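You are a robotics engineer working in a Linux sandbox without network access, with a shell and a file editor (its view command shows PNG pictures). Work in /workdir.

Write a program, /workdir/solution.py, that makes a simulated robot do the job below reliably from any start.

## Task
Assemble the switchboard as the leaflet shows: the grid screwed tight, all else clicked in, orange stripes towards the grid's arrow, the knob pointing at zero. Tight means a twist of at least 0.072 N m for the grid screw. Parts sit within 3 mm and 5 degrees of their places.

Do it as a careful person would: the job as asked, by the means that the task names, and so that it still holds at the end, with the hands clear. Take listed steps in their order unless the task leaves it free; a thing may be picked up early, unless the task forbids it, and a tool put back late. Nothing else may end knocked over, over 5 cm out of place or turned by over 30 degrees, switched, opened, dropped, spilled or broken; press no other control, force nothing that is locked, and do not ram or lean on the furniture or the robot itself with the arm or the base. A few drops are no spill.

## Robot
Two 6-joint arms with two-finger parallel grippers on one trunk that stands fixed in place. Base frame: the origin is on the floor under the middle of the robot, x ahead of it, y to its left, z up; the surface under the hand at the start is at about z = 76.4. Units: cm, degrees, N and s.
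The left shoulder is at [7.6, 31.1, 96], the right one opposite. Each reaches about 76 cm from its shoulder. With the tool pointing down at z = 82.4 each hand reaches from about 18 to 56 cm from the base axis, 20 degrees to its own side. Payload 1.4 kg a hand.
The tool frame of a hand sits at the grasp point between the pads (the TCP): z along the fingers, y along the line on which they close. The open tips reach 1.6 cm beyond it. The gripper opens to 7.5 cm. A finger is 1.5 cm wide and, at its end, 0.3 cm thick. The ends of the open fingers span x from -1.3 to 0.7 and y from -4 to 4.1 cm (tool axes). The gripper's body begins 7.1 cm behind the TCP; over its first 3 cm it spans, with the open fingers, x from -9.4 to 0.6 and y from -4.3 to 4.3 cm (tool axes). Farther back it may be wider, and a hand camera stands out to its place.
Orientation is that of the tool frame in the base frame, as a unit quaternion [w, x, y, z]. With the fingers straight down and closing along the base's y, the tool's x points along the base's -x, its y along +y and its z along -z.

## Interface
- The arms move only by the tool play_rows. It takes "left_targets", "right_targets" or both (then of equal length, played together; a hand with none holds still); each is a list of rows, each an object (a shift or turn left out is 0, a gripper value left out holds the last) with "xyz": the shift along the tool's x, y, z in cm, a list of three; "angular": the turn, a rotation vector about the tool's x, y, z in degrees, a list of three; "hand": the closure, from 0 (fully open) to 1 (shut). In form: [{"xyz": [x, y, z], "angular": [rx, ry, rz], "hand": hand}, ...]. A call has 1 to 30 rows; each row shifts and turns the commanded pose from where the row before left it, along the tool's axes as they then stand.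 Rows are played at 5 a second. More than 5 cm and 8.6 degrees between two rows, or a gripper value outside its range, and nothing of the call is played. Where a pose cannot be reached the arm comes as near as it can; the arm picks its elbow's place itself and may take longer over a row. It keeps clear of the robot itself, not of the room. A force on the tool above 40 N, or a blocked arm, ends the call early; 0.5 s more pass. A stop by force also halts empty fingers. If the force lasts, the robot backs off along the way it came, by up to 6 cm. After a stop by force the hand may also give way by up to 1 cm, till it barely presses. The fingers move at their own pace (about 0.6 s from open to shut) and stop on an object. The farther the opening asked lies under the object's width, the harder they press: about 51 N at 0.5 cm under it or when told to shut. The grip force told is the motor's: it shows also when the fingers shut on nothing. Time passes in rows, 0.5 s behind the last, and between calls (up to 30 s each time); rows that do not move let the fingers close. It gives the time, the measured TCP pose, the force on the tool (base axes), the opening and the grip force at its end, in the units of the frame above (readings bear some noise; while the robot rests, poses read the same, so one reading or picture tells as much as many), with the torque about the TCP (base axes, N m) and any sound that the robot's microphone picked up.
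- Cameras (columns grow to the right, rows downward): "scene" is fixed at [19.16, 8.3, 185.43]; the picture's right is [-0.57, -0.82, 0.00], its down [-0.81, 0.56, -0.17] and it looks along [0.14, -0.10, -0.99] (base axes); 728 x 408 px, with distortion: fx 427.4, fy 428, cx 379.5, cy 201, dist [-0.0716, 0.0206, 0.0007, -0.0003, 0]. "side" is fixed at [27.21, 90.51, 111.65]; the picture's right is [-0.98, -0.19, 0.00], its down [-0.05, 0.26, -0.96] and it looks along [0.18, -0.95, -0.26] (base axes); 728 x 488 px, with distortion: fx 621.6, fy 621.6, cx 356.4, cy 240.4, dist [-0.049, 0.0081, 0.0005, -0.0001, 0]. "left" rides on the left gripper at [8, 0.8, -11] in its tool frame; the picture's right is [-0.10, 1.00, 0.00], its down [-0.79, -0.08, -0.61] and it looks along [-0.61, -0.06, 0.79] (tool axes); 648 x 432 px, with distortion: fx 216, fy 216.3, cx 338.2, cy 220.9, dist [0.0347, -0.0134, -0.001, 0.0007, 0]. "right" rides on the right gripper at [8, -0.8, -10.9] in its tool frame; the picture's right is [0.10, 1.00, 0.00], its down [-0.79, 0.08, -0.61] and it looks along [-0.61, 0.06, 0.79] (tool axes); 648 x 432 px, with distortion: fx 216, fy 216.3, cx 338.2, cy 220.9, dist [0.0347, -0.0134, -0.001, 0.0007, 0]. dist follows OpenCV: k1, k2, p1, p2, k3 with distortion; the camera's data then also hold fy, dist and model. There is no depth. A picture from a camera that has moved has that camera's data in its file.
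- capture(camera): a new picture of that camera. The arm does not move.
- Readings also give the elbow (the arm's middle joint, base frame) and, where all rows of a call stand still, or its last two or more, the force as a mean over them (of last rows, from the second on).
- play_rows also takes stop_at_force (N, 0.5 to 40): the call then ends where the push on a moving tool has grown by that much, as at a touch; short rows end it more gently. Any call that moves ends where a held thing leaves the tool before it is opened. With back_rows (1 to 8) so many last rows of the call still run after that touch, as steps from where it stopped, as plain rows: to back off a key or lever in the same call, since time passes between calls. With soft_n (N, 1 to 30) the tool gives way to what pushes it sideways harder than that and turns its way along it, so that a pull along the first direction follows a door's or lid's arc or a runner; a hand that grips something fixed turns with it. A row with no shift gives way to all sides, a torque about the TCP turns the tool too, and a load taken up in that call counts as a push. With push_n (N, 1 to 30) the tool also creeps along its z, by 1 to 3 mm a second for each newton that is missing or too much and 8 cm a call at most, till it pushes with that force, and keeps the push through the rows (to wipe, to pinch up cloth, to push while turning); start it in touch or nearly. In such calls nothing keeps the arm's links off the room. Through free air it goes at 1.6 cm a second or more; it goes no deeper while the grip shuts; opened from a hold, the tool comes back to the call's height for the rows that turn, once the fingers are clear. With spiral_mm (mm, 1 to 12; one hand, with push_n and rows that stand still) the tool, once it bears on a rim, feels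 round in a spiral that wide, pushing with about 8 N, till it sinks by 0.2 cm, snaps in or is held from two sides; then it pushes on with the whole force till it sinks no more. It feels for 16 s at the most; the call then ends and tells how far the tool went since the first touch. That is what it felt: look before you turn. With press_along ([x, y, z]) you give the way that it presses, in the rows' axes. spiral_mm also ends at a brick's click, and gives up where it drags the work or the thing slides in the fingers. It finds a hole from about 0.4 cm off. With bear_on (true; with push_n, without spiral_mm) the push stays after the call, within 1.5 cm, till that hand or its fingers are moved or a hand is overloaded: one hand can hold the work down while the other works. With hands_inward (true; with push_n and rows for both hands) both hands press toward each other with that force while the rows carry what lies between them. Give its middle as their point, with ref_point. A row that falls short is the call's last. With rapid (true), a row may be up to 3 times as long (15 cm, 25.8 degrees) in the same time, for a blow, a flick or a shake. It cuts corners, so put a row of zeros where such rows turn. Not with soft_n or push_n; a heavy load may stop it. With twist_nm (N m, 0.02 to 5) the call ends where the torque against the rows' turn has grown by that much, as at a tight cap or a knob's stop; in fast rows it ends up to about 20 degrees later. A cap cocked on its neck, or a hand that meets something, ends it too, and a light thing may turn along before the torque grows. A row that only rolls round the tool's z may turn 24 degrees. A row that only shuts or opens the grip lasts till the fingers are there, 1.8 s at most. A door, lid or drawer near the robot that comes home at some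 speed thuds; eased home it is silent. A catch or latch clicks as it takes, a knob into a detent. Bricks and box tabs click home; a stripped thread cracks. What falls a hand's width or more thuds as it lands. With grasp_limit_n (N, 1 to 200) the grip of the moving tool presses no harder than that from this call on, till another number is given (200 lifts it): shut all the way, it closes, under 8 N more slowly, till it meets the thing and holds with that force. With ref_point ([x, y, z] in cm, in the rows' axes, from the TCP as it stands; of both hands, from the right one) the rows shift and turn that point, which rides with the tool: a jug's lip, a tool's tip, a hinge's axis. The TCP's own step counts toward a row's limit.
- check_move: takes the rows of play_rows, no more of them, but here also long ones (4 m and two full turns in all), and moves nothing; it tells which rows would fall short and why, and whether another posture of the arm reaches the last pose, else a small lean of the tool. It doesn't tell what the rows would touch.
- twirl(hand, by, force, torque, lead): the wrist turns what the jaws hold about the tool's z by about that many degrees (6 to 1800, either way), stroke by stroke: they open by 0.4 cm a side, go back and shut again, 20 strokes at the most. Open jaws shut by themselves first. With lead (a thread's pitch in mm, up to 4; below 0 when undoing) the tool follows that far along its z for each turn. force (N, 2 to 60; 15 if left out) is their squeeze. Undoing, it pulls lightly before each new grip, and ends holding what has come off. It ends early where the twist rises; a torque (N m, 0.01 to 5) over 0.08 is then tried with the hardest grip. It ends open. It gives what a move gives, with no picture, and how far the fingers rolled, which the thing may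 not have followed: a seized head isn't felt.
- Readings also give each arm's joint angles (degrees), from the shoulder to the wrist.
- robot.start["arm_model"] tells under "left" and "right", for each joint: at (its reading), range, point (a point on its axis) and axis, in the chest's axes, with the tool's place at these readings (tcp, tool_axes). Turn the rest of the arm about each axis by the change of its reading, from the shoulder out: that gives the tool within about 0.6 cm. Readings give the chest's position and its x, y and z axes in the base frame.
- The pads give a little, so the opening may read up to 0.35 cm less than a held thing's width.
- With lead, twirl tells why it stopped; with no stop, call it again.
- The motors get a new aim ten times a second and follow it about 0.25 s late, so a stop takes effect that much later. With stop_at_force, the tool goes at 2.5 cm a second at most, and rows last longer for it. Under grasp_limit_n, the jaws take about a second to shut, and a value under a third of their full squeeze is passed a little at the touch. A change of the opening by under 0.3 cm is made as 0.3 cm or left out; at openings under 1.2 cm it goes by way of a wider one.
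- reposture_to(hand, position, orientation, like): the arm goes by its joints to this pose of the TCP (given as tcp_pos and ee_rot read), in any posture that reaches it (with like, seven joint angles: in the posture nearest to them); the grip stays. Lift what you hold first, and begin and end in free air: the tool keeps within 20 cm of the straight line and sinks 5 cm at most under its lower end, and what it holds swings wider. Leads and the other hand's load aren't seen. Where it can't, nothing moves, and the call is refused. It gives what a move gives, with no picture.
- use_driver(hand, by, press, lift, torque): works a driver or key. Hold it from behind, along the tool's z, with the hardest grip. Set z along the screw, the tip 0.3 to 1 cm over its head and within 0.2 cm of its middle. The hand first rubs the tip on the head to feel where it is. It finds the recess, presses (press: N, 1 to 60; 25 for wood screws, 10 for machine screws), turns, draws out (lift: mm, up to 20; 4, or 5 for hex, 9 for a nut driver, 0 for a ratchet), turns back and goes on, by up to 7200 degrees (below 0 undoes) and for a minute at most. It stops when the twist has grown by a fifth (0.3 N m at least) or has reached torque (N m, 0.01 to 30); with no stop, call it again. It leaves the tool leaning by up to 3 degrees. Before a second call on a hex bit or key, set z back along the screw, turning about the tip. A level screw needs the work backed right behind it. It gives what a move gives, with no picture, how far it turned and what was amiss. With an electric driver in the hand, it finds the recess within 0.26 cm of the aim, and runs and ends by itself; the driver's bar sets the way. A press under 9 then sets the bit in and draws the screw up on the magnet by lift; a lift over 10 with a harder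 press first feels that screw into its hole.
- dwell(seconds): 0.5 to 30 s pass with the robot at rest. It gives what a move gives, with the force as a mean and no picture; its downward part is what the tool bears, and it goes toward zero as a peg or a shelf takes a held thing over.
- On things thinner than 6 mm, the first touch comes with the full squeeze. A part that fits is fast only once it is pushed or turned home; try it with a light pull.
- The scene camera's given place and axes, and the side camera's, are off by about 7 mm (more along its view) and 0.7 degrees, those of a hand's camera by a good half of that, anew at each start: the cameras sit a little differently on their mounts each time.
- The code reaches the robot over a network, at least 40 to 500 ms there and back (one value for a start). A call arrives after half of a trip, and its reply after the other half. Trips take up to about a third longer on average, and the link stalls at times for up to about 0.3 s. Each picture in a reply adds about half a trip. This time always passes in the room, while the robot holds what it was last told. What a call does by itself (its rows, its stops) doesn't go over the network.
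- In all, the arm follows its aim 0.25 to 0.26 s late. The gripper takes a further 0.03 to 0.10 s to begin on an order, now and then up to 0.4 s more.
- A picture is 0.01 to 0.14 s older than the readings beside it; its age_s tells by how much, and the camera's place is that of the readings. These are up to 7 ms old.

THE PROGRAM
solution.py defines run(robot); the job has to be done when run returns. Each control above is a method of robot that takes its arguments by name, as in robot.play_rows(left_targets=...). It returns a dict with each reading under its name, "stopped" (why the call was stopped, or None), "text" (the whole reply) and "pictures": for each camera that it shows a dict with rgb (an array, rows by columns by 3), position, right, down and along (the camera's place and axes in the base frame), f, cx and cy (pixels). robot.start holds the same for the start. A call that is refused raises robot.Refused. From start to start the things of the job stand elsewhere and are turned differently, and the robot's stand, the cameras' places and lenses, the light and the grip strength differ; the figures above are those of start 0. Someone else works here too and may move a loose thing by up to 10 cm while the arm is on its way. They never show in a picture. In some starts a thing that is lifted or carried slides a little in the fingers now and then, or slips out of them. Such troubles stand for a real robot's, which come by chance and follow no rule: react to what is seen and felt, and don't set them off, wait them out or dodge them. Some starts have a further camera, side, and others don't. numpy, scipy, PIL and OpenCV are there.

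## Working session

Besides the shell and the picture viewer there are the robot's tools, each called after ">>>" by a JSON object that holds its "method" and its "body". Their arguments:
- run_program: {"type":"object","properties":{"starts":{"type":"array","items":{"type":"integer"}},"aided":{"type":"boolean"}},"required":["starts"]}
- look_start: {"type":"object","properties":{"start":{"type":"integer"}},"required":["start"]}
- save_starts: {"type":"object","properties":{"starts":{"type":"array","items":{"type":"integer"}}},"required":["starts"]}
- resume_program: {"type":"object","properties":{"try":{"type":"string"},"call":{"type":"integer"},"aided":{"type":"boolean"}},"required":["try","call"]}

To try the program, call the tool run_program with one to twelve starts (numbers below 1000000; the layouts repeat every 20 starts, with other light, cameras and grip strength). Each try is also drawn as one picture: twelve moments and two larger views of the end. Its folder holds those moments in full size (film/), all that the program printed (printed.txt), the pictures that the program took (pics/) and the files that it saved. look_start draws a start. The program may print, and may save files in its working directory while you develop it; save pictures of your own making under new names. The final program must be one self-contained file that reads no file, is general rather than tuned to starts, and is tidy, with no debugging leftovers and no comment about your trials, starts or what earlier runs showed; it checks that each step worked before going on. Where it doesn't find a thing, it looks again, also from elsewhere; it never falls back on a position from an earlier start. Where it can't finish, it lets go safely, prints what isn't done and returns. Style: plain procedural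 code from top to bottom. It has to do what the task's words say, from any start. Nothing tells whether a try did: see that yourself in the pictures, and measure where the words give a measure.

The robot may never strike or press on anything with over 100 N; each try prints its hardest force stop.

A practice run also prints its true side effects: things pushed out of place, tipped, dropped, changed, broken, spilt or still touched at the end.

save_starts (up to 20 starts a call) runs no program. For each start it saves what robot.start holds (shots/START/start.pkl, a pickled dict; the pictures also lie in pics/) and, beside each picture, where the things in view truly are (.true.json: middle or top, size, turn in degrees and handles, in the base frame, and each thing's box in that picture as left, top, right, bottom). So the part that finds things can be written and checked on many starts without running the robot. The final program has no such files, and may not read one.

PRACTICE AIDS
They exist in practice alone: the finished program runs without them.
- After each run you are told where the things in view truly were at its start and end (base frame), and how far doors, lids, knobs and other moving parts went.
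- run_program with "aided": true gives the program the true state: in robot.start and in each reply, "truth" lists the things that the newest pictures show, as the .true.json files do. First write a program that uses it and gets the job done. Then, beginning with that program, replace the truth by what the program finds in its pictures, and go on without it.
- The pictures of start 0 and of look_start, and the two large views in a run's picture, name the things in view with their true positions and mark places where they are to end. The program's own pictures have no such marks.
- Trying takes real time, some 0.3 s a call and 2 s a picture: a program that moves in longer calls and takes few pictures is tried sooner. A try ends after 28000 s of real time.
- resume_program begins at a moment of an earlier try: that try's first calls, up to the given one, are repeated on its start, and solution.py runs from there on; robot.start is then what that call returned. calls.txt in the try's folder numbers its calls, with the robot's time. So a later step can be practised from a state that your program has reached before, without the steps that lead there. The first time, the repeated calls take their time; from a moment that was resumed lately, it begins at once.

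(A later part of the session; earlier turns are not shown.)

```bash
cd /workdir && cat src/b_models.py && cat src/c_edges.py
```

```text
# ---------------------------------------------------------------- the kit
# Each part's frame has its origin in the middle of its underside, x towards the arrow and z up.

TABLE_Z, BOARD_Z = 76.4, 77.3
D = dict(bx=7.75, by=9.35, bz=3.6, bw=0.35, bf=0.3, bl=0.6, blz=3.1, py=7.8, pr=0.65, pz=3.1, pz0=1.6, ph=0.26,
         gx=7.3, gy=8.9, gt=0.52, hx=0.65, hy=5.0, hz=1.28, r0=1.86, r1=5.94, sy=6.4, dv=0.1, pitch=2.6, gh=0.335, gpy=7.8, a0=6.38, a1=7.15, ay=0.75,
         mbx=2.0, mby=0.12, mbz=1.4, mz=2.7, mx=2.3, my=1.24, mwy=2.55,
         plx=8.15, ply=9.75, pt=1.75, pr0=1.58, pr1=6.25, pwy=6.55, phx=0.7, phy=5.95, pth=0.4, pz2=2.62,
         rx=2.0, ry=1.05, rz1=3.27, rz0=2.73, ox0=1.2, ox1=1.8, oy=0.75, ot=0.05,
         ix=1.2, iy=0.8, iz=3.1, fx=1.6, fy=0.7, fz=3.2, s0=1.05, s0r=0.37, s1x=-0.88, s1y=0.98, s1r=0.26,
         shr=0.3, shz=3.6, sx0=1.68, sx1=2.15, sy0=0.7, sy1=2.22, kr=1.35, kz=1.4, k0=0.2, k1=1.16, kw=0.11,
         cr=0.45, cz=1.3, cs=0.25, ct=1.6, st0=12.3, st1=14.75, sty0=-11.0, sty1=-3.0, stz=0.55, bdx=17, bdy=38)


def box_shape():
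    w, X, Y, Z = D['bw'], D['bx'], D['by'], D['bz']
    pieces = [slab(7.5, 9.1, 0, D['bf'], "white")]
    for s in (-1, 1):
        pieces += [rounded_bar(-X, X, Y, s, Y - w, w, 0, Z, "white"),
                   block(s * (X - w), s * X, w - Y, Y - w, 0, Z, "white"),
                   block(s * (X - w - D['bl']), s * (X - w), w - Y, Y - w, 0, D['blz'], "white"),
                   disc(0, s * D['py'], D['pr'], D['pz0'], D['pz'], "brass"), disc(0, s * D['py'], D['ph'], D['pz'], D['pz'] + 0.01, "hole")]
    return solid(*pieces)


def grid_shape():
    t, r0, r1, sy, py, h, X, Y = D['gt'], D['r0'], D['r1'], D['sy'], D['gpy'], D['gh'], D['gx'], D['gy']
    pieces = [slab(r0, sy, 0, t, "black"), slab(D['hx'], D['hy'], t, D['hz'], "black"),
              prism([(D['a0'], D['ay']), (D['a0'], -D['ay']), (D['a1'], 0)], t, t + 0.02, "white")]
    for s in (-1, 1):
        pieces += [rounded_bar(-X, X, Y, s, py + h, 0.4, 0, t, "black"),
                   block(s * r1, s * X, -sy, sy, 0, t, "black"),
                   block(-X, X, s * sy, s * (py - h), 0, t, "black"),
                   block(h, X, s * (py - h), s * (py + h), 0, t, "black"),
                   block(-X, -h, s * (py - h), s * (py + h), 0, t, "black")]
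    for row, y in ((1, -1.5), (1, -0.5), (1, 0.5), (1, 1.5), (-1, -0.5), (-1, 0.5)):
        pieces.append(block(row * r0, row * r1, y * D['pitch'] - D['dv'], y * D['pitch'] + D['dv'], 0, t, "black"))
    return solid(*pieces)


def plate_shape():
    t, r0, r1, wy, X, Y = D['pt'], D['pr0'], D['pr1'], D['pwy'], D['plx'], D['ply']
    u = t - D['pth']
    pieces = [slab(r0, wy, u, t, "gold"), slab(D['phx'], D['phy'], t, D['pz2'], "gold")]
    for s in (-1, 1):
        pieces += [rounded_bar(-X, X, Y, s, 9.0, 0.7, 0, t, "gold"),
                   block(s * 7.8, s * X, -9, 9, 0, t, "gold"),
                   block(s * r1, s * 7.8, -wy, wy, u, t, "gold"), block(-7.8, 7.8, s * wy, s * 9, u, t, "gold")]
    return solid(*pieces)


def module_shape(half_y, paint, *details):
    return solid(slab(D['mbx'], half_y - D['mby'], 0, D['mbz'], "slate"), slab(D['mx'], half_y, D['mbz'], D['mz'], paint), *details)


def make_shapes():
    z = D['mz']
    top = lambda x: D['rz0'] + (D['rz1'] - D['rz0']) * (x + D['rx']) / (2 * D['rx'])
    return dict(
        table=solid(block(-60, 150, -150, 150, -5, 0, "cloth")),
        board=solid(slab(D['bdx'], D['bdy'], -0.9, 0, "wood"), block(D['st0'], D['st1'], D['sty0'], D['sty1'], 0, D['stz'], "wood")),
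        box=box_shape(), grid=grid_shape(), plate=plate_shape(),
        rocker=module_shape(D['my'], "white", piece([(x, y, h) for y in (-D['ry'], D['ry']) for x in (-D['rx'], D['rx']) for h in (z - 0.2, top(x))], "white"),
                            piece([(x, y, top(x) + d) for y in (-D['oy'], D['oy']) for x in (D['ox0'], D['ox1']) for d in (0, D['ot'])], "orange")),
        indicator=module_shape(D['my'], "white", slab(D['ix'], D['iy'], z, D['iz'], "red")),
        fuse=module_shape(D['my'], "black", slab(D['fx'], D['fy'], z, D['fz'], "black")),
        socket=module_shape(D['mwy'], "white", disc(D['s0'], 0, D['s0r'], z, z + 0.01, "hole"), *[disc(D['s1x'], s * D['s1y'], D['s1r'], z, z + 0.01, "hole") for s in (-1, 1)]),
        regulator=module_shape(D['mwy'], "grey", disc(0, 0, D['shr'], z, D['shz'], "grey"), *[block(D['sx0'], D['sx1'], s * D['sy0'], s * D['sy1'], z, z + 0.03, "orange") for s in (-1, 1)]),
        knob=solid(disc(0, 0, D['kr'], 0, D['kz'], "black", 24), block(D['k0'], D['k1'], -D['kw'], D['kw'], D['kz'], D['kz'] + 0.02, "white")),
        screw=solid(disc(0, 0, D['cr'], D['cz'], D['ct'], "steel"), disc(0, 0, D['cs'], 0, D['cz'], "steel")),
    )


SHAPES = make_shapes()


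# ---------------------------------------------------------------- the hand, in the tool's frame

def finger_shape(s):
    return solid(piece([(x, s * y, z) for x, y, z in ((0.7, 0, 1.6), (0.7, 0.3, 1.6), (-0.6, 0, 1.6), (-0.6, 0.3, 1.6), (0.9, 0, -5.2), (0.9, 2.8, -5.2),
                                                      (-7, 0, -5.2), (-7, 2.8, -5.2))], "black"))


FINGERS = [finger_shape(1), finger_shape(-1)]
PALM = solid(block(-9.6, 1.0, -4.8, 4.8, -9.0, -5.2, "black"), disc(-4.4, 0, 3.1, -20, -9, "black"))


# ---------------------------------------------------------------- fitting solids to the edges in a picture

GAMMA = 1.6


def make_view(picture):
    axes = np.array([picture["right"], picture["down"], picture["along"]], float).T
    u, _, v = np.linalg.svd(axes)
    return Record(rgb=np.asarray(picture["rgb"], np.float32), pose=pose(picture["position"], u @ v),
                  focal=np.array([picture["f"], picture.get("fy", picture["f"])]),
                  centre=np.array([picture["cx"], picture["cy"]]),
                  dist=np.array(picture.get("dist", np.zeros(5)), float))


def pixels(view, local):
    """Where points, given in the camera's frame, show in the picture."""
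    xy = np.clip(local[..., :2] / np.maximum(local[..., 2:], 0.5), -2, 2)
    x, y = xy[..., 0], xy[..., 1]
    k1, k2, p1, p2, k3 = view.dist
    r2 = x * x + y * y
    near = np.minimum(r2, 4.0)
    bend = 1 + near * (k1 + near * (k2 + near * k3))
    return view.centre + view.focal * np.stack([x * bend + 2 * p1 * x * y + p2 * (r2 + 2 * x * x),
                                                y * bend + 2 * p2 * x * y + p1 * (r2 + 2 * y * y)], -1)


def project(view, points):
    return pixels(view, carry(inv(view.pose), points))


def sight_lines(view, spots):
    matrix = np.array([[view.focal[0], 0, view.centre[0]], [0, view.focal[1], view.centre[1]], [0, 0, 1]])
    xy = cv2.undistortPoints(np.asarray(spots, float).reshape(-1, 1, 2), matrix, view.dist)[:, 0]
    return np.c_[xy, np.ones(len(xy))] @ view.pose[:3, :3].T


def in_picture(view, local, margin=3):
    spots = pixels(view, local)
    size = np.array(view.rgb.shape[1::-1])
    return (local[..., 2] > 2) & ((spots > margin) & (spots < size - 1 - margin)).all(-1)


def sample(image, spots):
    spots = spots.astype(np.float32)
    return cv2.remap(image, spots[..., 0], spots[..., 1], cv2.INTER_LINEAR, borderMode=cv2.BORDER_REPLICATE)


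def stress_hue(change):
    """Colour changes with their hue part enlarged, since shadows leave that part alone."""
    mean = change.mean(-1, keepdims=True)
    return (mean + 2.2 * (change - mean)) / np.sqrt(3)


def edge_points(view, bodies, others, spacing):
    """Points along those edges of the bodies that should show, with the colour step expected across each."""
    eye, found = view.pose[:3, 3], []
    for index, body in enumerate(bodies):
        shape, to_camera = body.shape, inv(view.pose) @ body.pose
        facing = np.einsum("eij,ej->ei", shape.beside, carry(inv(body.pose), eye) - shape.edges[:, 0]) > 0
        crease = (shape.beside[:, 0] * shape.beside[:, 1]).sum(1) < 0.75
        edges = shape.edges[(facing[:, 0] != facing[:, 1]) | (facing.all(1) & crease)]
        ends = carry(to_camera, edges)
        shown = in_picture(view, ends).any(1) & (ends[..., 2] > 2).all(1)
        if not shown.any():
            continue
        edges, ends = edges[shown], ends[shown]
        length = norm(np.diff(pixels(view, ends), axis=1)[:, 0], axis=1) + 1e-6
        total = np.cumsum(length)
        step = min(spacing, max(1.5, total[-1] / 150))
        stops = np.arange(step / 2, total[-1], step)
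        at = np.searchsorted(total, stops)
        way = edges[at, 1] - edges[at, 0]
        found.append(np.c_[np.full(len(at), index), edges[at, 1] - way * ((total[at] - stops) / length[at])[:, None],
                           unit(way)])
    found = np.vstack(found + [np.zeros((0, 7))])
    marks = Record(body=found[:, 0].astype(int), point=found[:, 1:4], way=found[:, 4:])
    local, _, across = place_marks(view, bodies, marks)
    offsets = np.array([-2.2, -0.5, 0.5, 2.2])[:, None, None] * np.c_[across / view.focal, np.zeros(len(local))]
    rays = (local / local[:, 2:] + offsets).reshape(-1, 3) @ view.pose[:3, :3].T
    depth, which, paint, normal = cast(bodies + others, eye, rays)
    depth, which, paint = depth.reshape(4, -1), which.reshape(4, -1), paint.reshape(4, -1)
    colour = COLOURS[paint] + np.log(np.interp(normal[:, 2], (-1, 0, 1), (0.35, 0.62, 1))).reshape(4, -1, 1)
    steps = stress_hue(np.diff(colour, axis=0))
    size = norm(steps, axis=2)
    slack = 0.1 + local[:, 2] * 3 / view.focal[0]
    own = ((which[1:3] == marks.body) & (np.abs(depth[1:3] - local[:, 2]) < slack)).any(0)
    good = (own & (depth[1:3].min(0) > local[:, 2] - slack) & in_picture(view, local) & (size[1] > 0.22)
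            & (np.maximum(size[0], size[2]) < 0.7 * size[1]) & (paint != PAINT["other"]).all(0))
    return Record(body=marks.body[good], point=marks.point[good], way=marks.way[good], step=steps[1][good])


def place_marks(view, bodies, marks):
    """Edge points in the camera's frame and in the picture, and the picture's direction across their edges."""
    frames = (inv(view.pose) @ np.array([body.pose for body in bodies]))[marks.body]
    local = np.einsum("nij,nj->ni", frames[:, :3, :3], marks.point) + frames[:, :3, 3]
    spots = pixels(view, local)
    along = unit(pixels(view, local + 0.02 * np.einsum("nij,nj->ni", frames[:, :3, :3], marks.way)) - spots)
    return local, spots, np.c_[-along[:, 1], along[:, 0]]


def edge_responses(view, spots, across, step, reach):
    """How well each place within reach across each edge shows the expected step, and the peaks' exact places."""
    along = np.c_[across[:, 1], -across[:, 0]]
    line = spots[:, None] + np.arange(-reach - 2, reach + 3)[:, None] * across[:, None]
    profile = (sum(sample(view.rgb, line + k * along[:, None]) for k in (-1.2, 0, 1.2)) / 3 + 10) ** GAMMA
    change = profile[:, 2:] - profile[:, :-2]
    weight = stress_hue(unit(step))[:, None] / ((profile[:, 3:-1] + profile[:, 1:-3]) * GAMMA / 2)
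    before, here, after = ((change[:, k:k + 2 * reach + 1] * weight).sum(2) for k in range(3))
    peak = (here >= before) & (here > after)
    exact = np.arange(-reach, reach + 1) + np.where(peak, (after - before) / (2 * (2 * here - before - after) + 1e-9), 0)
    strength = np.clip(here / (0.3 * np.minimum(norm(step, axis=1), 1.0)[:, None] + 0.04), 0, 1.5)
    return strength, peak, exact


def mark_slopes(view, local, across, pivot):
    """Pixels that each edge point moves across its edge for each cm and degree that its body moves."""
    scaled = across * view.focal / local[:, 2:]
    shift = np.c_[scaled, -(scaled * local[:, :2]).sum(1) / local[:, 2]] @ view.pose[:3, :3].T
    return np.c_[shift, np.radians(np.cross(carry(view.pose, local) - pivot, shift))]


def middle_of(body):
    return carry(body.pose, body.shape.middle)


def rough_twist(view, bodies, others, doubt, pivot, reach):
    """The common move of the bodies, drawn from its doubt, that brings most of their edges onto the picture's."""
    marks = edge_points(view, bodies, others, 9)
    if len(marks.body) < 8:
        return np.zeros(6)
    local, spots, across = place_marks(view, bodies, marks)
    strength, peak, _ = edge_responses(view, spots, across, marks.step, reach)
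    strength = (np.minimum(strength, 1) * peak).astype(np.float32)
    slopes = mark_slopes(view, local, across, pivot)
    rows = np.arange(len(spots))[:, None] * (2 * reach + 1) + reach
    random, mean, spread = np.random.default_rng(0), np.zeros(6), np.diag(doubt)
    for blur in np.geomspace(max(reach / 7, 1.2), 1.0, 4):
        soft = np.max([np.roll(strength, k, 1) * np.exp(-0.5 * (k / blur) ** 2)
                       for k in range(-int(2.5 * blur), int(2.5 * blur) + 1)], axis=0)
        soft[:, [0, -1]] = 0
        twists = mean + np.vstack([np.zeros(6), random.normal(size=(1200, 6)) @ spread.T])
        score = soft.ravel()[rows + np.clip(np.rint(slopes @ twists.T), -reach, reach).astype(int)].mean(0)
        best = twists[np.argsort(0.004 * ((twists / doubt) ** 2).sum(1) - score)[:25]]
        mean = best[0]
        spread = np.linalg.cholesky(0.6 * np.cov(best.T) + np.diag((0.02 * doubt) ** 2))
    return mean


def fit_edges(view, bodies, others, doubts, camera_doubt=None, pivot=None, reach=4, spacing=5):
    """Move the bodies, and the camera, within their doubts till their edges lie on the picture's.

    A doubt is six standard deviations of a twist, or a 6 x 6 square root of its covariance.
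    Returns for each body how many edge points should show and which share of them was found."""
    roots = [np.diag(d) if np.ndim(d) == 1 else d for d in list(doubts) + [np.zeros(6) if camera_doubt is None else camera_doubt]]
    starts, pivots = [b.pose for b in bodies] + [view.pose], [middle_of(b) for b in bodies] + [pivot]
    state, count = np.zeros((len(roots), 6)), len(bodies)
    for reach_now, scale in ((reach, reach / 2.5), (max(2, reach // 2), max(0.7, reach / 5)), (2, 0.5)):
        if reach_now != 2 or scale != 0.5 or reach > 3:
            marks = edge_points(view, bodies, others, spacing)
        if len(marks.body) < 4:
            return np.zeros(count, int), np.zeros(count)
        local, spots, across = place_marks(view, bodies, marks)
        strength, peak, exact = edge_responses(view, spots, across, marks.step, reach_now)
        rows = np.arange(len(spots))
        slopes = np.zeros((len(spots), len(roots), 6))
        for index in range(count):
            mine = marks.body == index
            slopes[mine, index] = mark_slopes(view, local[mine], across[mine], pivots[index] + (roots[index] @ state[index])[:3]) @ roots[index]
        if camera_doubt is not None:
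            slopes[:, -1] = -mark_slopes(view, local, across, pivot + (roots[-1] @ state[-1])[:3]) @ roots[-1]
        slopes, change = slopes.reshape(len(spots), -1), np.zeros(state.size)
        for _ in range(6):
            miss = exact - (slopes @ change)[:, None]
            chosen = (peak * strength / (1 + (miss / (1.5 * scale)) ** 2)).argmax(1)
            miss, sure = miss[rows, chosen], np.minimum((peak * strength)[rows, chosen], 1)
            weight = sure ** 2 / (1 + (miss / scale) ** 2) ** 2 / 0.8 ** 2
            normal = slopes.T @ (slopes * weight[:, None]) + np.eye(state.size)
            change += np.linalg.solve(normal, slopes.T @ (weight * miss) - state.ravel() - change)
        state += change.reshape(-1, 6)
        for index, frame in enumerate(bodies + [view]):
            frame.pose = nudged(starts[index], roots[index] @ state[index], pivots[index])
    found = (np.abs(miss) < 0.9) & (sure > 0.35)
    shown = np.bincount(marks.body, minlength=count)
    view.fit = Record(marks=marks, miss=miss, sure=sure, found=found, weight=weight, slopes=slopes, normal=normal, roots=roots)
    return shown, np.bincount(marks.body, found, count) / np.maximum(shown, 1)
```

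```bash
cd /workdir && cat dev/env.py dev/kin0.py && cat solution.py
```

```text
import os
os.environ.setdefault('OPENBLAS_NUM_THREADS','1')
import glob as _g
for _f in sorted(_g.glob('/workdir/src/*.py')): exec(compile(open(_f).read(),_f,'exec'))
import pickle, json, time, sys, glob
def quat(q): return Rotation.from_quat([q[1],q[2],q[3],q[0]]).as_matrix()
def draw(view,bodies,others=(),s=2,fit=True,gamma=0.75):
    im=(255*(np.clip(view.rgb[...,::-1],0,255)/255)**gamma).astype('u1'); im=cv2.resize(im,None,fx=s,fy=s,interpolation=cv2.INTER_CUBIC)
    m=edge_points(view,list(bodies),list(others),2.5)
    if len(m.body):
        l,sp,ac=place_marks(view,list(bodies),m)
        st,pk,ex=edge_responses(view,sp,ac,m.step,2)
        ok=((np.abs(ex)<0.9)&pk&(st>0.35)).any(1)
        for p,o in zip(sp,ok):
            cv2.circle(im,tuple(int(v) for v in ((p+0.5)*s-0.5)*16),int(10 if s<4 else 16),(0,255,0) if o else (255,0,255),-1,cv2.LINE_AA,4)
    return im
def tile(ims,cols,out='/workdir/v/t.png'):
    H=max(i.shape[0] for i in ims);W=max(i.shape[1] for i in ims)
    ims=[np.pad(i,((0,H-i.shape[0]),(0,W-i.shape[1]),(0,0))) for i in ims]
    while len(ims)%cols: ims.append(np.zeros_like(ims[0]))
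    cv2.imwrite(out,np.vstack([np.hstack(ims[i:i+cols]) for i in range(0,len(ims),cols)]))
def label(im,t):
    im=np.ascontiguousarray(im); cv2.putText(im,t,(4,16),0,0.5,(0,0,0),3,cv2.LINE_AA); cv2.putText(im,t,(4,16),0,0.5,(0,255,255),1,cv2.LINE_AA); return im
NAMES={'surface box':'box','module grid':'grid','grid screw':'screw','rocker switch module':'rocker','red indicator module':'indicator','black fuse module':'fuse','three-pin module':'socket','fan regulator module':'regulator','regulator knob':'knob','face plate':'plate','switchboard kit board':'board'}
def truth_bodies(truth):
    out=[]
    for t in truth:
        k=NAMES.get(t['name'])
        if not k: continue
        sh=SHAPES[k]; c=np.array(t['centre'],float)
        if k=='board': out.append(Record(kind=k,shape=sh,pose=flat(c[0],c[1],BOARD_Z,t['yaw']+90),tilt=0)); continue
        R=turn((0,0,t['yaw']+90))
        if t['tilt']>5: R=R@turn((t['tilt'],0,0))
        out.append(Record(kind=k,shape=sh,pose=pose(c-R@sh.middle,R),tilt=t['tilt']))
    return out
def start_truth(s):
    th={}
    for f in glob.glob(f'/workdir/shots/{s}/pics/*.true.json'):
        for t in json.load(open(f))['things']: th[(t['name'],tuple(t.get('centre',[0])))]=t
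    return list(th.values())
import numpy as np, json
from scipy.spatial.transform import Rotation as Rot
def rot(v): return Rot.from_rotvec(np.radians(v)).as_matrix()
def rotvec(R): return np.degrees(Rot.from_matrix(R).as_rotvec())
def quat(q): return Rot.from_quat([q[1],q[2],q[3],q[0]]).as_matrix()
def T(R=np.eye(3),p=(0,0,0)):
    M=np.eye(4); M[:3,:3]=R; M[:3,3]=p; return M
DOWN=np.diag([-1.,1,-1])
def tool(p,yaw=0,pitch=0,side=0):
    # pitch>0: fingers point away from the camera side (forward at yaw 0)
    return T(rot([0,0,yaw])@rot([0,-pitch,0])@rot([side,0,0])@DOWN,p)
BASE={'left':np.array([6,30,96.]),'right':np.array([6,-30,96.])}
L1,L2,L3,L4,OFF=26.4,25.22,7.39,16.65,4.39
LO=np.array([-148,-88,2,-88,-88,-118.]); HI=np.array([173,118,175,88,88,118.])
def fk(h,q):
    # q: azimuth, shoulder, elbow, wrist pitch, wrist side, roll
    a,s,e,w,y,r=q
    Ra=rot([0,0,a])
    d=lambda t: np.array([np.sin(np.radians(t)),0,np.cos(np.radians(t))])
    W=np.array([2.,0,0])+L1*d(s)+L2*d(s+e-13.76)+L3*d(s+e+w+0.24)
    R=Ra@rot([0,s+e+w+0.24,0])@rot([y,0,0])@rot([0,0,r])
    return T(R,BASE[h]+Ra@W+R@np.array([OFF,0,L4]))
def ik(h,M):
    R=M[:3,:3]; W=M[:3,3]-R@np.array([OFF,0,L4])-BASE[h]
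    a=np.degrees(np.arctan2(W[1],W[0])); Ra=rot([0,0,a]); W=Ra.T@W; R=Ra.T@R
    z=R[:,2]; t=np.degrees(np.arctan2(z[0],z[2]))%360; y=-np.degrees(np.arcsin(z[1]))
    Q=(rot([0,t,0])@rot([y,0,0])).T@R; r=np.degrees(np.arctan2(Q[1,0],Q[0,0]))
    px=W[0]-2-L3*np.sin(np.radians(t)); pz=W[2]-L3*np.cos(np.radians(t))
    c=(px*px+pz*pz-L1*L1-L2*L2)/(2*L1*L2)
    if abs(c)>1: return None
    b=np.arccos(c); s=np.degrees(np.arctan2(px,pz)-np.arctan2(L2*np.sin(b),L1+L2*np.cos(b)))
    e=np.degrees(b)+13.76
    q=np.array([a,s,e,t-s-e-0.24,y,r])
    return q if (q>=LO).all() and (q<=HI).all() else None
class Bot:
    def __init__(s,robot):
        s.r=robot; s.last=robot.start; s.log=[]
        if 'left_tcp_pos' not in s.last: s.last=robot.dwell(seconds=0.5)
    def pose(s,h): return T(quat(s.last[h+'_ee_rot']),s.last[h+'_tcp_pos'])
    def rows(s,poses,start,hand=None):
        out=[];A=start
        for B in poses:
            D=np.linalg.inv(A)@B
            row={'xyz':D[:3,3].tolist(),'angular':rotvec(D[:3,:3]).tolist()}
            if hand is not None: row['hand']=hand
            out.append(row);A=B
        return out
    def line(s,A,B,step=4.,ang=8.):
        v=rotvec(A[:3,:3].T@B[:3,:3]); n=int(max(1,np.ceil(max(np.linalg.norm(B[:3,3]-A[:3,3])/step,np.linalg.norm(v)/ang))))
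        return [T(A[:3,:3]@rot(v*k/n),A[:3,3]+(B[:3,3]-A[:3,3])*k/n) for k in range(1,n+1)]
    def play(s,h,rows,**kw):
        for i in range(0,len(rows),30):
            s.last=s.r.play_rows(**{h+'_targets':rows[i:i+30]},**kw)
            if s.last['stopped']: print('   stopped:',s.last['stopped']); break
        return s.last
    def go(s,h,*ways,step=4.,ang=8.,hand=None,**kw):
        A=s.pose(h); ps=[]; B0=A
        for B in ways: ps+=s.line(B0,B,step,ang); B0=B
        bad=[i for i,P in enumerate(ps) if ik(h,P) is None]
        if bad: print('   unreachable rows',bad,'of',len(ps))
        s.play(h,s.rows(ps,A,hand),**kw)
        E=np.linalg.inv(B0)@s.pose(h)
        print(f"{h} t={s.last['time']} at",np.round(s.pose(h)[:3,3],2),'err',np.round(s.pose(h)[:3,3]-B0[:3,3],2),np.round(rotvec(E[:3,:3]),2),'F',s.last[h+'_ft_force'],'w',s.last[h+'_width'], s.last.get('sound',''))
        return s.last
    def grip(s,h,v,**kw):
        s.play(h,[{'hand':v}],**kw); print(h,'grip',v,s.last[h+'_width'],s.last[h+'_grip_force'])
    def snap(s,c,name):
        import pickle
        r=s.r.capture(camera=c); p=r['pictures'][c]
        pickle.dump(dict(pic=p,cam=c,read={k:v for k,v in s.last.items() if k not in('pictures','truth')},truth=r.get('truth')),open(name+'.pkl','wb'))
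        return p
import sys,time; sys.path.insert(0,'/workdir/dev')
from kin0 import *
def run(robot):
    sys.stdout=open('log.txt','w',buffering=1)
    t0=time.time(); print('wall',t0)
    b=Bot(robot)
    tr=robot.start['truth']
    get=lambda n:[np.array(t['centre']) for t in tr if t['name'].startswith(n)]
    box=get('surface box')[0]; box[2]=0
    n=[0]; rng=np.random.default_rng(int(box[0]*10))
    def look(h,p,yaw=0,pitch=0,side=0,name=None):
        M=tool(p,yaw,pitch,side); q=ik(h,M)
        if q is None: return False
        q0=ik(h,b.pose(h)); 
        cam=M@[9.5,0,-11,1]; W=M@[-4.4,0,-12,1]
        if cam[0]<22 or W[0]<25 or p[0]<24: return False
        A=b.pose(h); ways=[]
        if q0 is not None:
            k=int(np.abs(q-q0).max()/15)+1
            ways=[fk(h,q0+(q-q0)*i/k) for i in range(1,k)]
            for w in ways: w[2,3]=max(w[2,3],min(A[2,3],p[2]))
        b.go(h,*ways,M,step=4.8,ang=8.4); b.snap(h,f'{n[0]:02d}{h}'); n[0]+=1
        return True
    b.go('left',tool([28,40,98])); b.snap('left','fl_open'); b.snap('right','fr_open')
    R='right'
    b.go(R,tool([32,-28,96]))
    b.snap('scene','scene')
    for nm in ('red','black','three','fan','regulator knob'):
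        for c in get(nm)[:1]:
            k=0
            for yaw in rng.permutation([-90,-45,0,45,90,120]):
                d=np.array([np.cos(np.radians(yaw)),np.sin(np.radians(yaw)),0])
                p=c+d*rng.uniform(1,6); p[2]=84
                k+=look(R,p,yaw,rng.uniform(-8,15))
                if k==3: break
    for x,y,z,yaw,pi in ((18,-7,84,20,25),(22,-8,82,20,35),(23,-12,82,0,35),(21,-4,82,45,35),(0,-8,86,60,0)):
        look(R,box+[x,y,z],yaw,pi) or look(R,box+[x,y,z],yaw,pi+12)
    b.go(R,tool([28,-40,98]))
    L='left'
    b.go(L,tool([34,25,94]))
    k=0
    for i in range(200):
        k+=look(L,box+[rng.uniform(-3,14),rng.uniform(0,30),rng.uniform(85,92)],rng.uniform(-120,70),rng.uniform(-10,35),rng.uniform(-20,20))
        if k==12: break
    b.go(L,tool([34,20,94]))
    b.go(L,tool([40,6,96],0))
    look(R,np.array([34,-8,88.]),70,35)
    b.snap('side','side_a')
    b.play(L,[{'hand':1}]); b.play(R,[{'hand':1}]); b.snap('left','fl_shut'); b.snap('right','fr_shut')
    b.snap('side','side_b')
    b.play(L,[{'hand':0.5}]);b.play(R,[{'hand':0.5}]); b.snap('left','fl_half'); b.snap('right','fr_half')
    print('wall',time.time(),time.time()-t0)
```

View /workdir/start0/pics/000_scene.png

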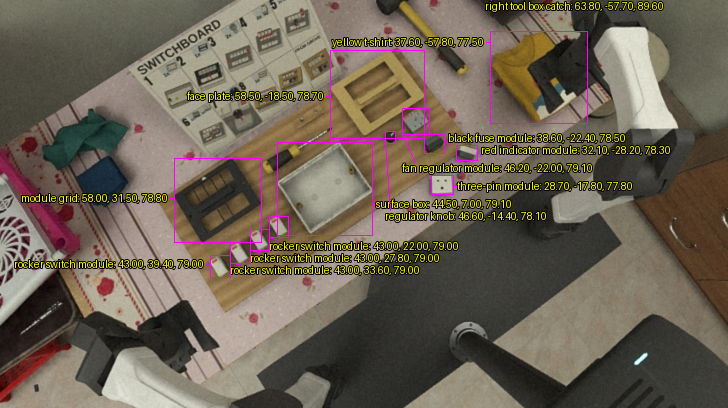

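View /workdir/start0/pics/000_side.png

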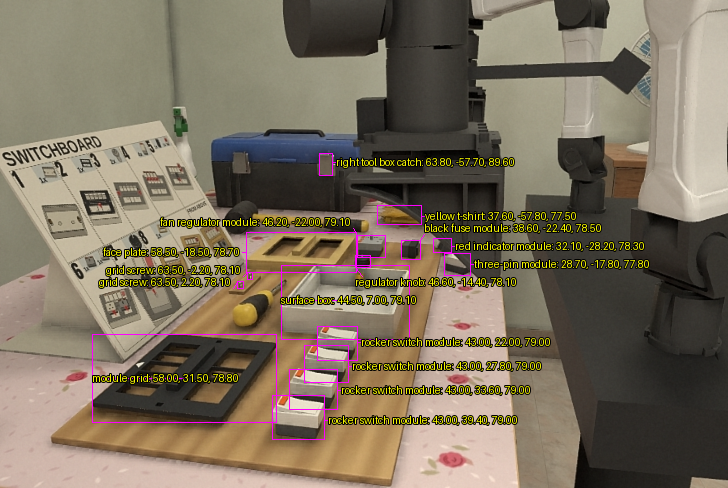

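```bash
cd /workdir && python3 tab2.py; ls runs runs/006_start1 v; cat dev/armfit.py dev/t2.py dev/ba.py dev/sheet.py
```

```text
 0 side box [44.5, 7.0, 79.1] -90.0 | fuse(39,-22,78.5;-3,90) fan r(46,-22,79.1;-90,0) red i(32,-28,78.3;180,78) knob(47,-14,78.1;-170,0) three(29,-18,77.8;57,0)
 1 side box [39.5, 7.0, 79.1] -90.0 | fuse(27,-20,78.2;-180,87) fan r(41,-22,79.1;-90,0) screw(63,4,76.7;156,78) red i(40,-28,78.5;-123,90) knob(41,-10,78.1;-90,0) switc(45,7,77.2;-90,0) three(25,-12,77.8;7,0)
 2 side box [44.0, -11.6, 79.1] -89.0 | fuse(46,-42,78.5;67,90) fan r(32,-46,78.8;164,13) red i(33,-29,78.5;148,90) knob(41,-28,78.1;78,0) switc(50,-12,77.2;-89,0) three(43,-35,78.7;-45,0)
 3 side box [39.5, 2.0, 79.1] -90.0 | fuse(31,-22,78.5;144,90) fan r(40,-25,79.1;-95,0) screw(63,-11,77.2;-62,180) red i(26,-14,78.2;180,82) knob(40,-19,78.1;-14,0) switc(45,2,77.2;-90,0) three(33,-30,78.7;-84,0)
 4 side box [34.8, 7.4, 79.1] -90.0 | fuse(20,-15,77.6;-155,90) fan r(37,-22,79.1;-90,0) red i(20,-8,77.6;25,90) knob(26,-16,78.1;100,0) switc(40,7,77.2;-90,0) three(18,-24,77.8;91,0)
 5 side box [39.5, -13.0, 79.1] -90.0 | fuse(26,-43,77.6;167,90) fan r(41,-42,79.1;-90,0) screw(59,-15,77.6;-9,78) red i(26,-28,78.0;166,68) knob(42,-27,78.1;19,0) switc(45,-13,77.2;-90,0) three(34,-42,78.7;-90,0)
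 6 side box [39.5, 2.0, 79.1] -90.0 | fuse(24,-14,77.6;-113,90) fan r(40,-29,79.1;69,0) screw(63,-2,76.7;-117,78) screw(63,-6,77.2;-33,180) red i(26,-27,78.1;170,90) knob(37,-12,78.1;26,0) switc(45,2,77.2;-90,0) three(34,-27,78.7;-90,0)
 7 side box [39.5, 7.0, 79.1] -90.0 | fuse(26,-8,78.1;-164,90) fan r(36,-9,79.1;154,0) red i(26,-23,78.1;180,87) knob(31,-16,78.1;168,0) switc(45,7,77.2;-90,0) three(41,-28,78.7;-64,0)
 8 side box [39.5, -13.0, 79.1] -90.0 | fuse(34,-44,78.5;-16,90) fan r(41,-42,79.1;-90,0) screw(63,-15,77.2;-21,180) screw(64,-22,77.1;79,113) red i(34,-34,78.5;139,90) knob(40,-33,78.1;34,0) switc(45,-13,77.2;-90,0) three(26,-40,78.3;-59,11)
 9 side box [44.5, 2.0, 79.1] -90.0 | fuse(31,-30,78.2;-180,87) fan r(46,-25,79.1;81,0) screw(67,-5,77.2;-45,30) red i(37,-24,78.5;84,90) knob(40,-14,78.1;-154,0) switc(50,2,77.2;-90,0) three(30,-20,77.8;-80,0)
10 side box [39.5, -13.0, 79.1] -90.0 | fuse(29,-35,78.5;-56,90) fan r(41,-46,79.1;-74,0) screw(62,-27,77.6;37,78) screw(64,-20,77.1;-1,108) red i(30,-27,78.5;171,90) knob(41,-30,78.1;-90,0) switc(45,-13,77.2;-90,0) three(33,-44,78.7;-104,0)
11 side box [34.5, 7.0, 79.1] -90.0 | fuse(33,-29,78.5;108,90) fan r(36,-22,79.1;-90,0) screw(56,1,77.6;121,78) red i(22,-28,78.2;180,71) knob(33,-12,78.1;-70,0) switc(40,7,77.2;-90,0) three(24,-15,78.7;-9,0)
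12 side box [39.8, -4.6, 79.1] -90.0 | fuse(24,-39,77.6;-152,90) fan r(36,-26,79.1;134,0) screw(62,-6,77.7;161,77) red i(25,-26,77.6;77,90) knob(42,-25,78.1;25,0) switc(45,-5,77.2;-90,0) three(34,-36,78.7;40,0)
13 side box [44.5, 2.0, 79.1] -90.0 | fuse(35,-19,78.5;-11,90) fan r(41,-25,79.1;-94,0) red i(37,-12,78.5;130,90) knob(44,-18,78.1;-76,0) switc(50,2,77.2;-90,0) three(32,-30,78.4;-9,14)
14 side box [39.5, 2.0, 79.1] -90.0 | fuse(43,-34,78.5;-7,90) fan r(23,-19,78.2;-109,0) red i(36,-34,78.5;-148,90) knob(34,-19,78.1;-140,0) switc(45,2,77.2;-90,0) three(32,-27,78.7;-90,0)
15 side box [49.5, -13.0, 79.1] -90.0 | fuse(50,-37,78.5;76,90) fan r(51,-45,79.1;78,0) screw(68,-26,77.6;-89,78) screw(72,-17,77.6;55,78) red i(39,-44,78.5;179,90) knob(51,-28,78.1;-115,0) switc(55,-13,77.2;-90,0) three(35,-33,77.8;2,0)
16 side box [33.0, -11.7, 79.1] -87.0 | fuse(31,-28,78.5;-1,90) fan r(36,-41,79.1;-87,0) screw(52,-24,77.6;-132,78) screw(56,-22,77.6;64,78) red i(21,-32,78.1;-158,92) knob(35,-34,78.1;3,0) switc(38,-11,77.2;-87,0) three(24,-43,78.7;54,0)
17 side box [37.8, -5.3, 79.1] -89.0 | fuse(24,-23,77.6;-87,90) fan r(39,-39,79.1;119,0) red i(31,-31,78.5;-159,90) knob(40,-23,78.1;-89,0) switc(43,-5,77.2;-89,0) three(30,-41,78.7;-155,0)
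18 side box [34.5, -8.0, 79.1] -90.0 | fuse(34,-30,78.5;-90,90) fan r(29,-24,79.1;0,0) red i(24,-43,78.5;-179,90) knob(34,-22,78.1;78,0) switc(40,-8,77.2;-90,0) switc(69,-8,89.7;-90,0) three(21,-32,78.3;174,13)
19 side box [33.2, 7.7, 79.1] -88.0 | fuse(35,-18,78.5;40,90) fan r(35,-10,79.1;24,0) screw(56,4,77.2;74,180) screw(58,-2,76.7;-49,78) red i(19,-22,77.9;172,180) knob(26,-6,78.1;44,0) switc(39,8,77.2;-88,0) three(31,-28,78.7;-16,0)
20 side box [44.5, 7.0, 79.1] -90.0 | fuse(39,-22,78.5;-3,90) fan r(46,-22,79.1;-90,0) red i(32,-28,78.3;180,78) knob(47,-14,78.1;-170,0) switc(50,7,77.2;-90,0) three(29,-18,77.8;57,0)
21 side box [39.5, 7.0, 79.1] -90.0 | fuse(27,-20,78.2;-180,87) fan r(41,-22,79.1;-90,0) screw(63,4,76.7;156,78) red i(40,-28,78.5;-123,90) knob(41,-10,78.1;-90,0) switc(45,7,77.2;-90,0) three(25,-12,77.8;7,0)
22 side box [44.0, -11.6, 79.1] -89.0 | fuse(46,-42,78.5;67,90) fan r(32,-46,78.8;164,13) red i(33,-29,78.5;148,90) knob(41,-28,78.1;78,0) switc(50,-12,77.2;-89,0) three(43,-35,78.7;-45,0)
23 side box [39.5, 2.0, 79.1] -90.0 | fuse(31,-22,78.5;144,90) fan r(40,-25,79.1;-95,0) screw(63,-11,77.2;-62,180) red i(26,-14,78.2;180,82) knob(40,-19,78.1;-14,0) switc(45,2,77.2;-90,0) three(33,-30,78.7;-84,0)
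24 side box [34.8, 7.4, 79.1] -90.0 | fuse(20,-15,77.6;-155,90) fan r(37,-22,79.1;-90,0) red i(20,-8,77.6;25,90) knob(26,-16,78.1;100,0) switc(40,7,77.2;-90,0) three(18,-24,77.8;91,0)
25 side box [39.5, -13.0, 79.1] -90.0 | fuse(26,-43,77.6;167,90) fan r(41,-42,79.1;-90,0) screw(59,-15,77.6;-9,78) red i(26,-28,78.0;166,68) knob(42,-27,78.1;20,0) switc(45,-13,77.2;-90,0) three(34,-42,78.7;-90,0)
26 side box [39.5, 2.0, 79.1] -90.0 | fuse(24,-14,77.6;-113,90) fan r(40,-29,79.1;69,0) screw(63,-6,77.2;-33,180) red i(26,-27,78.1;170,90) knob(37,-12,78.1;26,0) switc(45,2,77.2;-90,0) three(34,-27,78.7;-90,0)
27 side box [39.5, 7.0, 79.1] -90.0 | fuse(26,-8,78.1;-164,90) fan r(36,-9,79.1;154,0) red i(26,-23,78.1;180,87) knob(31,-16,78.1;169,0) switc(45,7,77.2;-90,0) three(41,-28,78.7;-64,0)
28 side box [39.5, -13.0, 79.1] -90.0 | fuse(34,-44,78.5;-16,90) fan r(41,-42,79.1;-90,0) screw(63,-15,77.2;-21,180) screw(64,-22,77.1;79,113) red i(34,-34,78.5;139,90) knob(40,-33,78.1;34,0) switc(45,-13,77.2;-90,0) three(26,-40,78.3;-59,11)
29 side box [44.5, 2.0, 79.1] -90.0 | fuse(31,-30,78.2;-180,87) fan r(46,-25,79.1;81,0) screw(67,-5,77.2;-45,30) red i(37,-24,78.5;84,90) knob(40,-14,78.1;-154,0) switc(50,2,77.2;-90,0) three(30,-20,77.8;-80,0)
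30 side box [39.5, -13.0, 79.1] -90.0 | fuse(29,-35,78.5;-56,90) fan r(41,-46,79.1;-74,0) screw(64,-20,77.1;-1,108) red i(30,-27,78.5;171,90) knob(41,-30,78.1;-90,0) switc(45,-13,77.2;-90,0) three(33,-44,78.7;-104,0)
31 side box [34.5, 7.0, 79.1] -90.0 | fuse(33,-29,78.5;108,90) fan r(36,-22,79.1;-90,0) screw(56,1,77.6;121,78) red i(22,-28,78.2;180,71) knob(33,-12,78.1;-70,0) switc(40,7,77.2;-90,0) three(24,-15,78.7;-9,0)
32 side box [39.8, -4.6, 79.1] -90.0 | fuse(24,-39,77.6;-152,90) fan r(36,-26,79.1;134,0) screw(62,-6,77.7;161,77) red i(25,-26,77.6;77,90) knob(42,-25,78.1;25,0) switc(45,-5,77.2;-90,0) three(34,-36,78.7;40,0)
33 side box [44.5, 2.0, 79.1] -90.0 | fuse(35,-19,78.5;-11,90) fan r(41,-25,79.1;-94,0) red i(37,-12,78.5;130,90) knob(44,-18,78.1;-76,0) switc(50,2,77.2;-90,0) three(32,-30,78.4;-9,14)
34 side box [39.5, 2.0, 79.1] -90.0 | fuse(43,-34,78.5;-7,90) fan r(23,-19,78.2;-109,0) red i(36,-34,78.5;-148,90) knob(34,-19,78.1;-140,0) switc(45,2,77.2;-90,0) three(32,-27,78.7;-90,0)
35 side box [49.5, -13.0, 79.1] -90.0 | fuse(50,-37,78.5;76,90) fan r(51,-45,79.1;78,0) screw(68,-26,77.6;-89,78) screw(72,-17,77.6;55,78) red i(39,-44,78.5;179,90) knob(51,-28,78.1;-115,0) switc(55,-13,77.2;-90,0) three(35,-33,77.8;2,0)
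36 side box [33.0, -11.7, 79.1] -87.0 | fuse(31,-28,78.5;-1,90) fan r(36,-41,79.1;-87,0) screw(52,-24,77.6;-132,78) screw(56,-22,77.6;64,78) red i(21,-32,78.1;-158,92) knob(35,-34,78.1;3,0) switc(38,-11,77.2;-87,0) three(24,-43,78.7;54,0)
37 side box [37.8, -5.3, 79.1] -89.0 | fuse(24,-23,77.6;-87,90) fan r(39,-39,79.1;119,0) red i(31,-31,78.5;-159,90) knob(40,-23,78.1;-89,0) switc(43,-5,77.2;-89,0) three(30,-41,78.7;-155,0)
38 side box [34.5, -8.0, 79.1] -90.0 | fuse(34,-30,78.5;-90,90) fan r(29,-24,79.1;0,0) red i(24,-43,78.5;-179,90) knob(34,-22,78.1;78,0) switc(40,-8,77.2;-90,0) three(21,-32,78.3;174,13)
39 side box [33.2, 7.7, 79.1] -88.0 | fuse(35,-18,78.5;40,90) fan r(35,-10,79.1;24,0) screw(56,4,77.2;74,180) screw(58,-2,76.7;-49,78) red i(19,-22,77.9;172,180) knob(26,-6,78.1;44,0) switc(39,8,77.2;-88,0) three(31,-28,78.7;-16,0)
runs:
002_start0
003_start6
004_start18
004_start4
006_start1
006_start10
006_start16
006_start19
006_start5
006_start8

runs/006_start1:
00right.pkl
01right.pkl
02right.pkl
03right.pkl
04right.pkl
05right.pkl
06right.pkl
07right.pkl
08right.pkl
09right.pkl
10right.pkl
11right.pkl
12right.pkl
13right.pkl
14right.pkl
15right.pkl
16right.pkl
17left.pkl
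18left.pkl
19left.pkl
20left.pkl
21left.pkl
22left.pkl
23left.pkl
24left.pkl
25left.pkl
26left.pkl
27left.pkl
28left.pkl
29right.pkl
calls.txt
film
film.png
fl_half.pkl
fl_open.pkl
fl_shut.pkl
fr_half.pkl
fr_open.pkl
fr_shut.pkl
log.txt
pics
printed.txt
scene.pkl
side_a.pkl
side_b.pkl
solution.py

v:
D.pkl
res.pkl
scene0.png
scene_a.png
scene_b.png
scene_c.png
side0.png
t.png
t2.png
t3.png
from env import *
import kin0
from scipy.optimize import least_squares
np.set_printoptions(suppress=True,linewidth=170,precision=2)
res=pickle.load(open('/workdir/v/res.pkl','rb'))
def torques(q):
    a,s,e,w,y,r=q; S=lambda t:np.sin(np.radians(t))
    M=kin0.fk('left',[0,s,e,w,y,r]); g=(M@[-4.39,0,-11,1])[:3]-kin0.BASE['left']
    x2=2; x3=x2+26.4*S(s); x4=x3+25.22*S(s+e-13.76); W=(M@[-4.39,0,-16.65,1])[:3]-kin0.BASE['left']
    ms=[(1.47,(x2+x3)/2),(0.98,(x3+x4)/2),(0.47,(x4+W[0])/2),(0.4,W[0]),(0.8,g[0])]
    t2=sum(m*(x-x2) for m,x in ms); t3=sum(m*(x-x3) for m,x in ms[1:]); t4=sum(m*(x-x4) for m,x in ms[2:])
    ax=turn((0,s+e+w,0))[:,0]; t5=np.cross(g-W,[0,0,-0.8])@ax
    return np.array([0,t2,t3,t4,t5,0])*0.0981
groups={}
for r in res:
    if r['q']>0.72 and r['n']>300: groups.setdefault((r['f'].split('/')[3],r['h']),[]).append(r)
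for mode in ('off','off+flex','off+flex+back'):
  print(mode)
  for (run,h),R in groups.items():
    if len(R)<9: continue
    Q=[kin0.ik(h,r['tool']) for r in R]; R=[r for r,q in zip(R,Q) if q is not None]; Q=[q for q in Q if q is not None]
    TQ=[torques(q) for q in Q]
    dirs=[np.zeros(6)]+[np.tanh((Q[i]-Q[i-1])/2) for i in range(1,len(Q))]
    def resid(x,raw=False):
        out=[]
        for r,q,t,dr in zip(R,Q,TQ,dirs):
            M=kin0.fk(h,q+x[:6]+x[12:18]*t+x[18:24]*dr); C=M@nudged(r['mount'],x[6:12])
            e=twist_between(C@inv(r['mount']),r['pose']@inv(r['mount']))
            out.append(e if raw else np.linalg.solve(np.linalg.cholesky(r['cov']+np.diag([.06**2]*3+[.15**2]*3)),e))
        if raw: return np.array(out)
        pr=np.r_[[2]*6,[.3]*3,[.3]*3,[1 if 'flex' in mode else 1e-4]*6,[1 if 'back' in mode else 1e-4]*6]
        return np.r_[np.concatenate(out),x/pr]
    x=least_squares(resid,np.zeros(24),loss='soft_l1').x; e=resid(x,True)
    print(run[4:],h[0],len(R),'off',x[:6],'mount',x[6:12],'flex',x[13:17],*(['back',x[18:]] if 'back' in mode else []),'rms',np.sqrt((e**2).mean(0)))
from env import *
from rect import getview
def others(v,mount,w=7.5):
    t=v.pose@inv(mount)
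    return [Record(shape=PALM,pose=t),Record(shape=FINGERS[0],pose=t@flat(0,w/2,0)),Record(shape=FINGERS[1],pose=t@flat(0,-w/2,0)),Record(shape=SHAPES['table'],pose=flat(0,0,TABLE_Z))]
if __name__=='__main__':
  res=[]
  for run in sorted(glob.glob('/workdir/runs/00[46]_start*')):
    s=int(run.split('start')[1])
    for f in sorted(glob.glob(f'{run}/*.pkl')):
        nm=os.path.basename(f)
        if nm[0] in 'fs': continue
        d=pickle.load(open(f,'rb')); h=d['cam']; v=make_view(d['pic'])
        th={(t['name'],tuple(t['centre'])) if t['name'].startswith(('rocker','grid s')) else t['name']:t for t in start_truth(s)+d['truth']}
        A=truth_bodies(th.values())
        B=[b for b in A if b.tilt<5 and b.kind!='screw']
        tool=pose(d['read'][h+'_tcp_pos'],quat(d['read'][h+'_ee_rot'])); mount=inv(tool)@v.pose
        for reach,k in ((35,1),(12,0.4)):
            tw=rough_twist(v,B,others(v,mount),k*np.array([.6,.6,.6,3,3,3]),tool[:3,3],reach)
            v.pose=inv(nudged(np.eye(4),tw,tool[:3,3]))@v.pose
        n,sh=fit_edges(v,B,others(v,mount),[np.array([.04,.04,.02,.05,.05,.3])*(0.3 if b.kind=='board' else 1) for b in B],np.array([.6,.6,.6,3,3,3]),tool[:3,3],5)
        q=(n*sh).sum()/max(n.sum(),1)
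        if q<0.65 or n.sum()<200: print(f[-25:],n.sum(),round(q,2))
        if n.sum()<100: continue
        cov=inv(v.fit.normal)[-6:,-6:]; cov=v.fit.roots[-1]@cov@v.fit.roots[-1].T
        res.append(dict(f=f,s=s,h=h,pose=v.pose,bodies=[(b.kind,b.pose) for b in B],mount=mount,tool=tool,q=q,n=n.sum(),cov=cov,read=d['read'],rest=[(b.kind,b.pose,b.tilt) for b in A if not any(b is c for c in B)]))
  pickle.dump(res,open('/workdir/v/res.pkl','wb')); print(len(res))
from env import *
from rect import getview
from t2 import others
from scipy.spatial import cKDTree
import env
def dense(shape,step=0.02):
    P=[];W=[]
    for a,b in shape.edges:
        n=int(norm(b-a)/step)+2; P.append(np.linspace(a,b,n)); W.append(np.tile(unit(b-a),(n,1)))
    return np.vstack(P),np.vstack(W)
def feat(P,W):
    return np.c_[P,0.3*W**2,0.3*W*np.roll(W,1,1)]
def adjust(items,names,rounds=2,reach=3,prior=0.1):
    # items: (view, bodies, others, doubts, camdoubt, pivot)
    for rd in range(rounds):
        env.SHAPES.update(make_shapes()); trees={}
        for p in names:
            D[p]+=0.01; S=make_shapes(); D[p]-=0.01
            for k in S:
                if S[k].corners.shape!=SHAPES[k].corners.shape or np.abs(np.sort(S[k].corners,0)-np.sort(SHAPES[k].corners,0)).max()>1e-6:
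                    P,W=dense(S[k],0.1); trees[p,k]=(cKDTree(feat(P,W)),P,W)
        H=np.eye(len(names))/prior**2; g=np.zeros(len(names)); tot=0; fo=0
        for v,B,O,doubts,cd,piv in items:
            for b in B: b.shape=SHAPES[b.kind]
            n,sh=fit_edges(v,B,O,doubts,cd,piv,reach,3)
            if n.sum()<20: continue
            F=v.fit; m=F.marks; local,sp,ac=place_marks(v,B,m); tot+=n.sum(); fo+=(n*sh).sum()
            st,pk,ex=edge_responses(v,sp,ac,m.step,reach); ch=(pk*st/(1+(ex/reach)**2)).argmax(1); r=np.arange(len(ch))
            miss=ex[r,ch]; w=np.minimum((pk*st)[r,ch],1)**2/(1+(miss/(reach/3))**2)**2
            sl=mark_slopes(v,local,ac,np.zeros(3))[:,:3]; J=np.zeros((len(sp),len(names)))
            for i,b in enumerate(B):
                me=np.flatnonzero(m.body==i)
                if not len(me): continue
                for j,p in enumerate(names):
                    if (p,b.kind) not in trees: continue
                    T,P,W=trees[p,b.kind]; _,ix=T.query(feat(m.point[me],m.way[me])); d=P[ix]-m.point[me]; d-=W[ix]*(d*W[ix]).sum(1)[:,None]
                    d[norm(d,axis=1)>0.021]=0
                    J[me,j]=((d/0.01)@b.pose[:3,:3].T*sl[me]).sum(1)
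            A=F.slopes; N=A.T@(A*w[:,None])+np.eye(A.shape[1]); C=A.T@(J*w[:,None])
            H+=J.T@(J*w[:,None])-C.T@np.linalg.solve(N,C); g+=J.T@(w*miss)-C.T@np.linalg.solve(N,A.T@(w*miss))
        d=np.linalg.solve(H,g); sd=np.sqrt(np.diag(inv(H)))
        for p,x in zip(names,d): D[p]+=x
        print('share',round(fo/tot,3))
    print(', '.join(f'{p}={D[p]:.3f}'+(f'(±{s:.2f})' if s>0.01 else '') for p,s in zip(names,sd)))
if __name__=='__main__':
    res=pickle.load(open('/workdir/v/res.pkl','rb')); items=[]
    for r in res:
        if r['q']<0.65: continue
        v=getview(r); B=[Record(kind=k,pose=p,shape=SHAPES[k]) for k,p in r['bodies']]
        items.append((v,B,others(v,r['mount']),[np.array([.04,.04,.01,.03,.03,.3])*(0.3 if b.kind=='board' else 1) for b in B],np.array([.6,.6,.6,3,3,3]),r['tool'][:3,3]))
    names=[p for p in D if p not in('ix','iy','iz','fx','fy','fz','cr','cz','cs','ct','bdx','bdy','ot')]
    adjust(items[::2],names,2,5); adjust(items[1::2],names,2,3); pickle.dump(D,open('/workdir/v/D.pkl','wb'))
import sys,pickle,cv2,numpy as np,glob
def load(f):
    if f.endswith('.pkl'): return cv2.cvtColor(pickle.load(open(f,'rb'))['pic']['rgb'],cv2.COLOR_RGB2BGR)
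    return cv2.imread(f)
def sheet(files,out,cols=3,crop=None,scale=1.0,rot=False):
    ims=[]
    for f in files:
        im=load(f)
        if crop: im=im[crop[1]:crop[3],crop[0]:crop[2]]
        if rot: im=im[::-1,::-1]
        im=cv2.resize(im,None,fx=scale,fy=scale,interpolation=cv2.INTER_CUBIC if scale>1 else cv2.INTER_AREA)
        im=np.ascontiguousarray(im)
        cv2.putText(im,f.split('/')[-1][:-4],(4,16),0,0.55,(0,255,0),1,cv2.LINE_AA); ims.append(im)
    H=max(i.shape[0] for i in ims);W=max(i.shape[1] for i in ims)
    ims=[np.pad(i,((0,H-i.shape[0]),(0,W-i.shape[1]),(0,0))) for i in ims]
    while len(ims)%cols: ims.append(np.zeros_like(ims[0]))
    cv2.imwrite(out,np.vstack([np.hstack(ims[i:i+cols]) for i in range(0,len(ims),cols)]))
if __name__=='__main__':
    import argparse
    a=argparse.ArgumentParser(); a.add_argument('files',nargs='+'); a.add_argument('-o',default='/workdir/v/t.png'); a.add_argument('-c',type=int,default=3); a.add_argument('-s',type=float,default=1); a.add_argument('--crop',type=int,nargs=4); a.add_argument('-r',action='store_true')
    a=a.parse_args(); sheet(a.files,a.o,a.c,a.crop,a.s,a.r)
```

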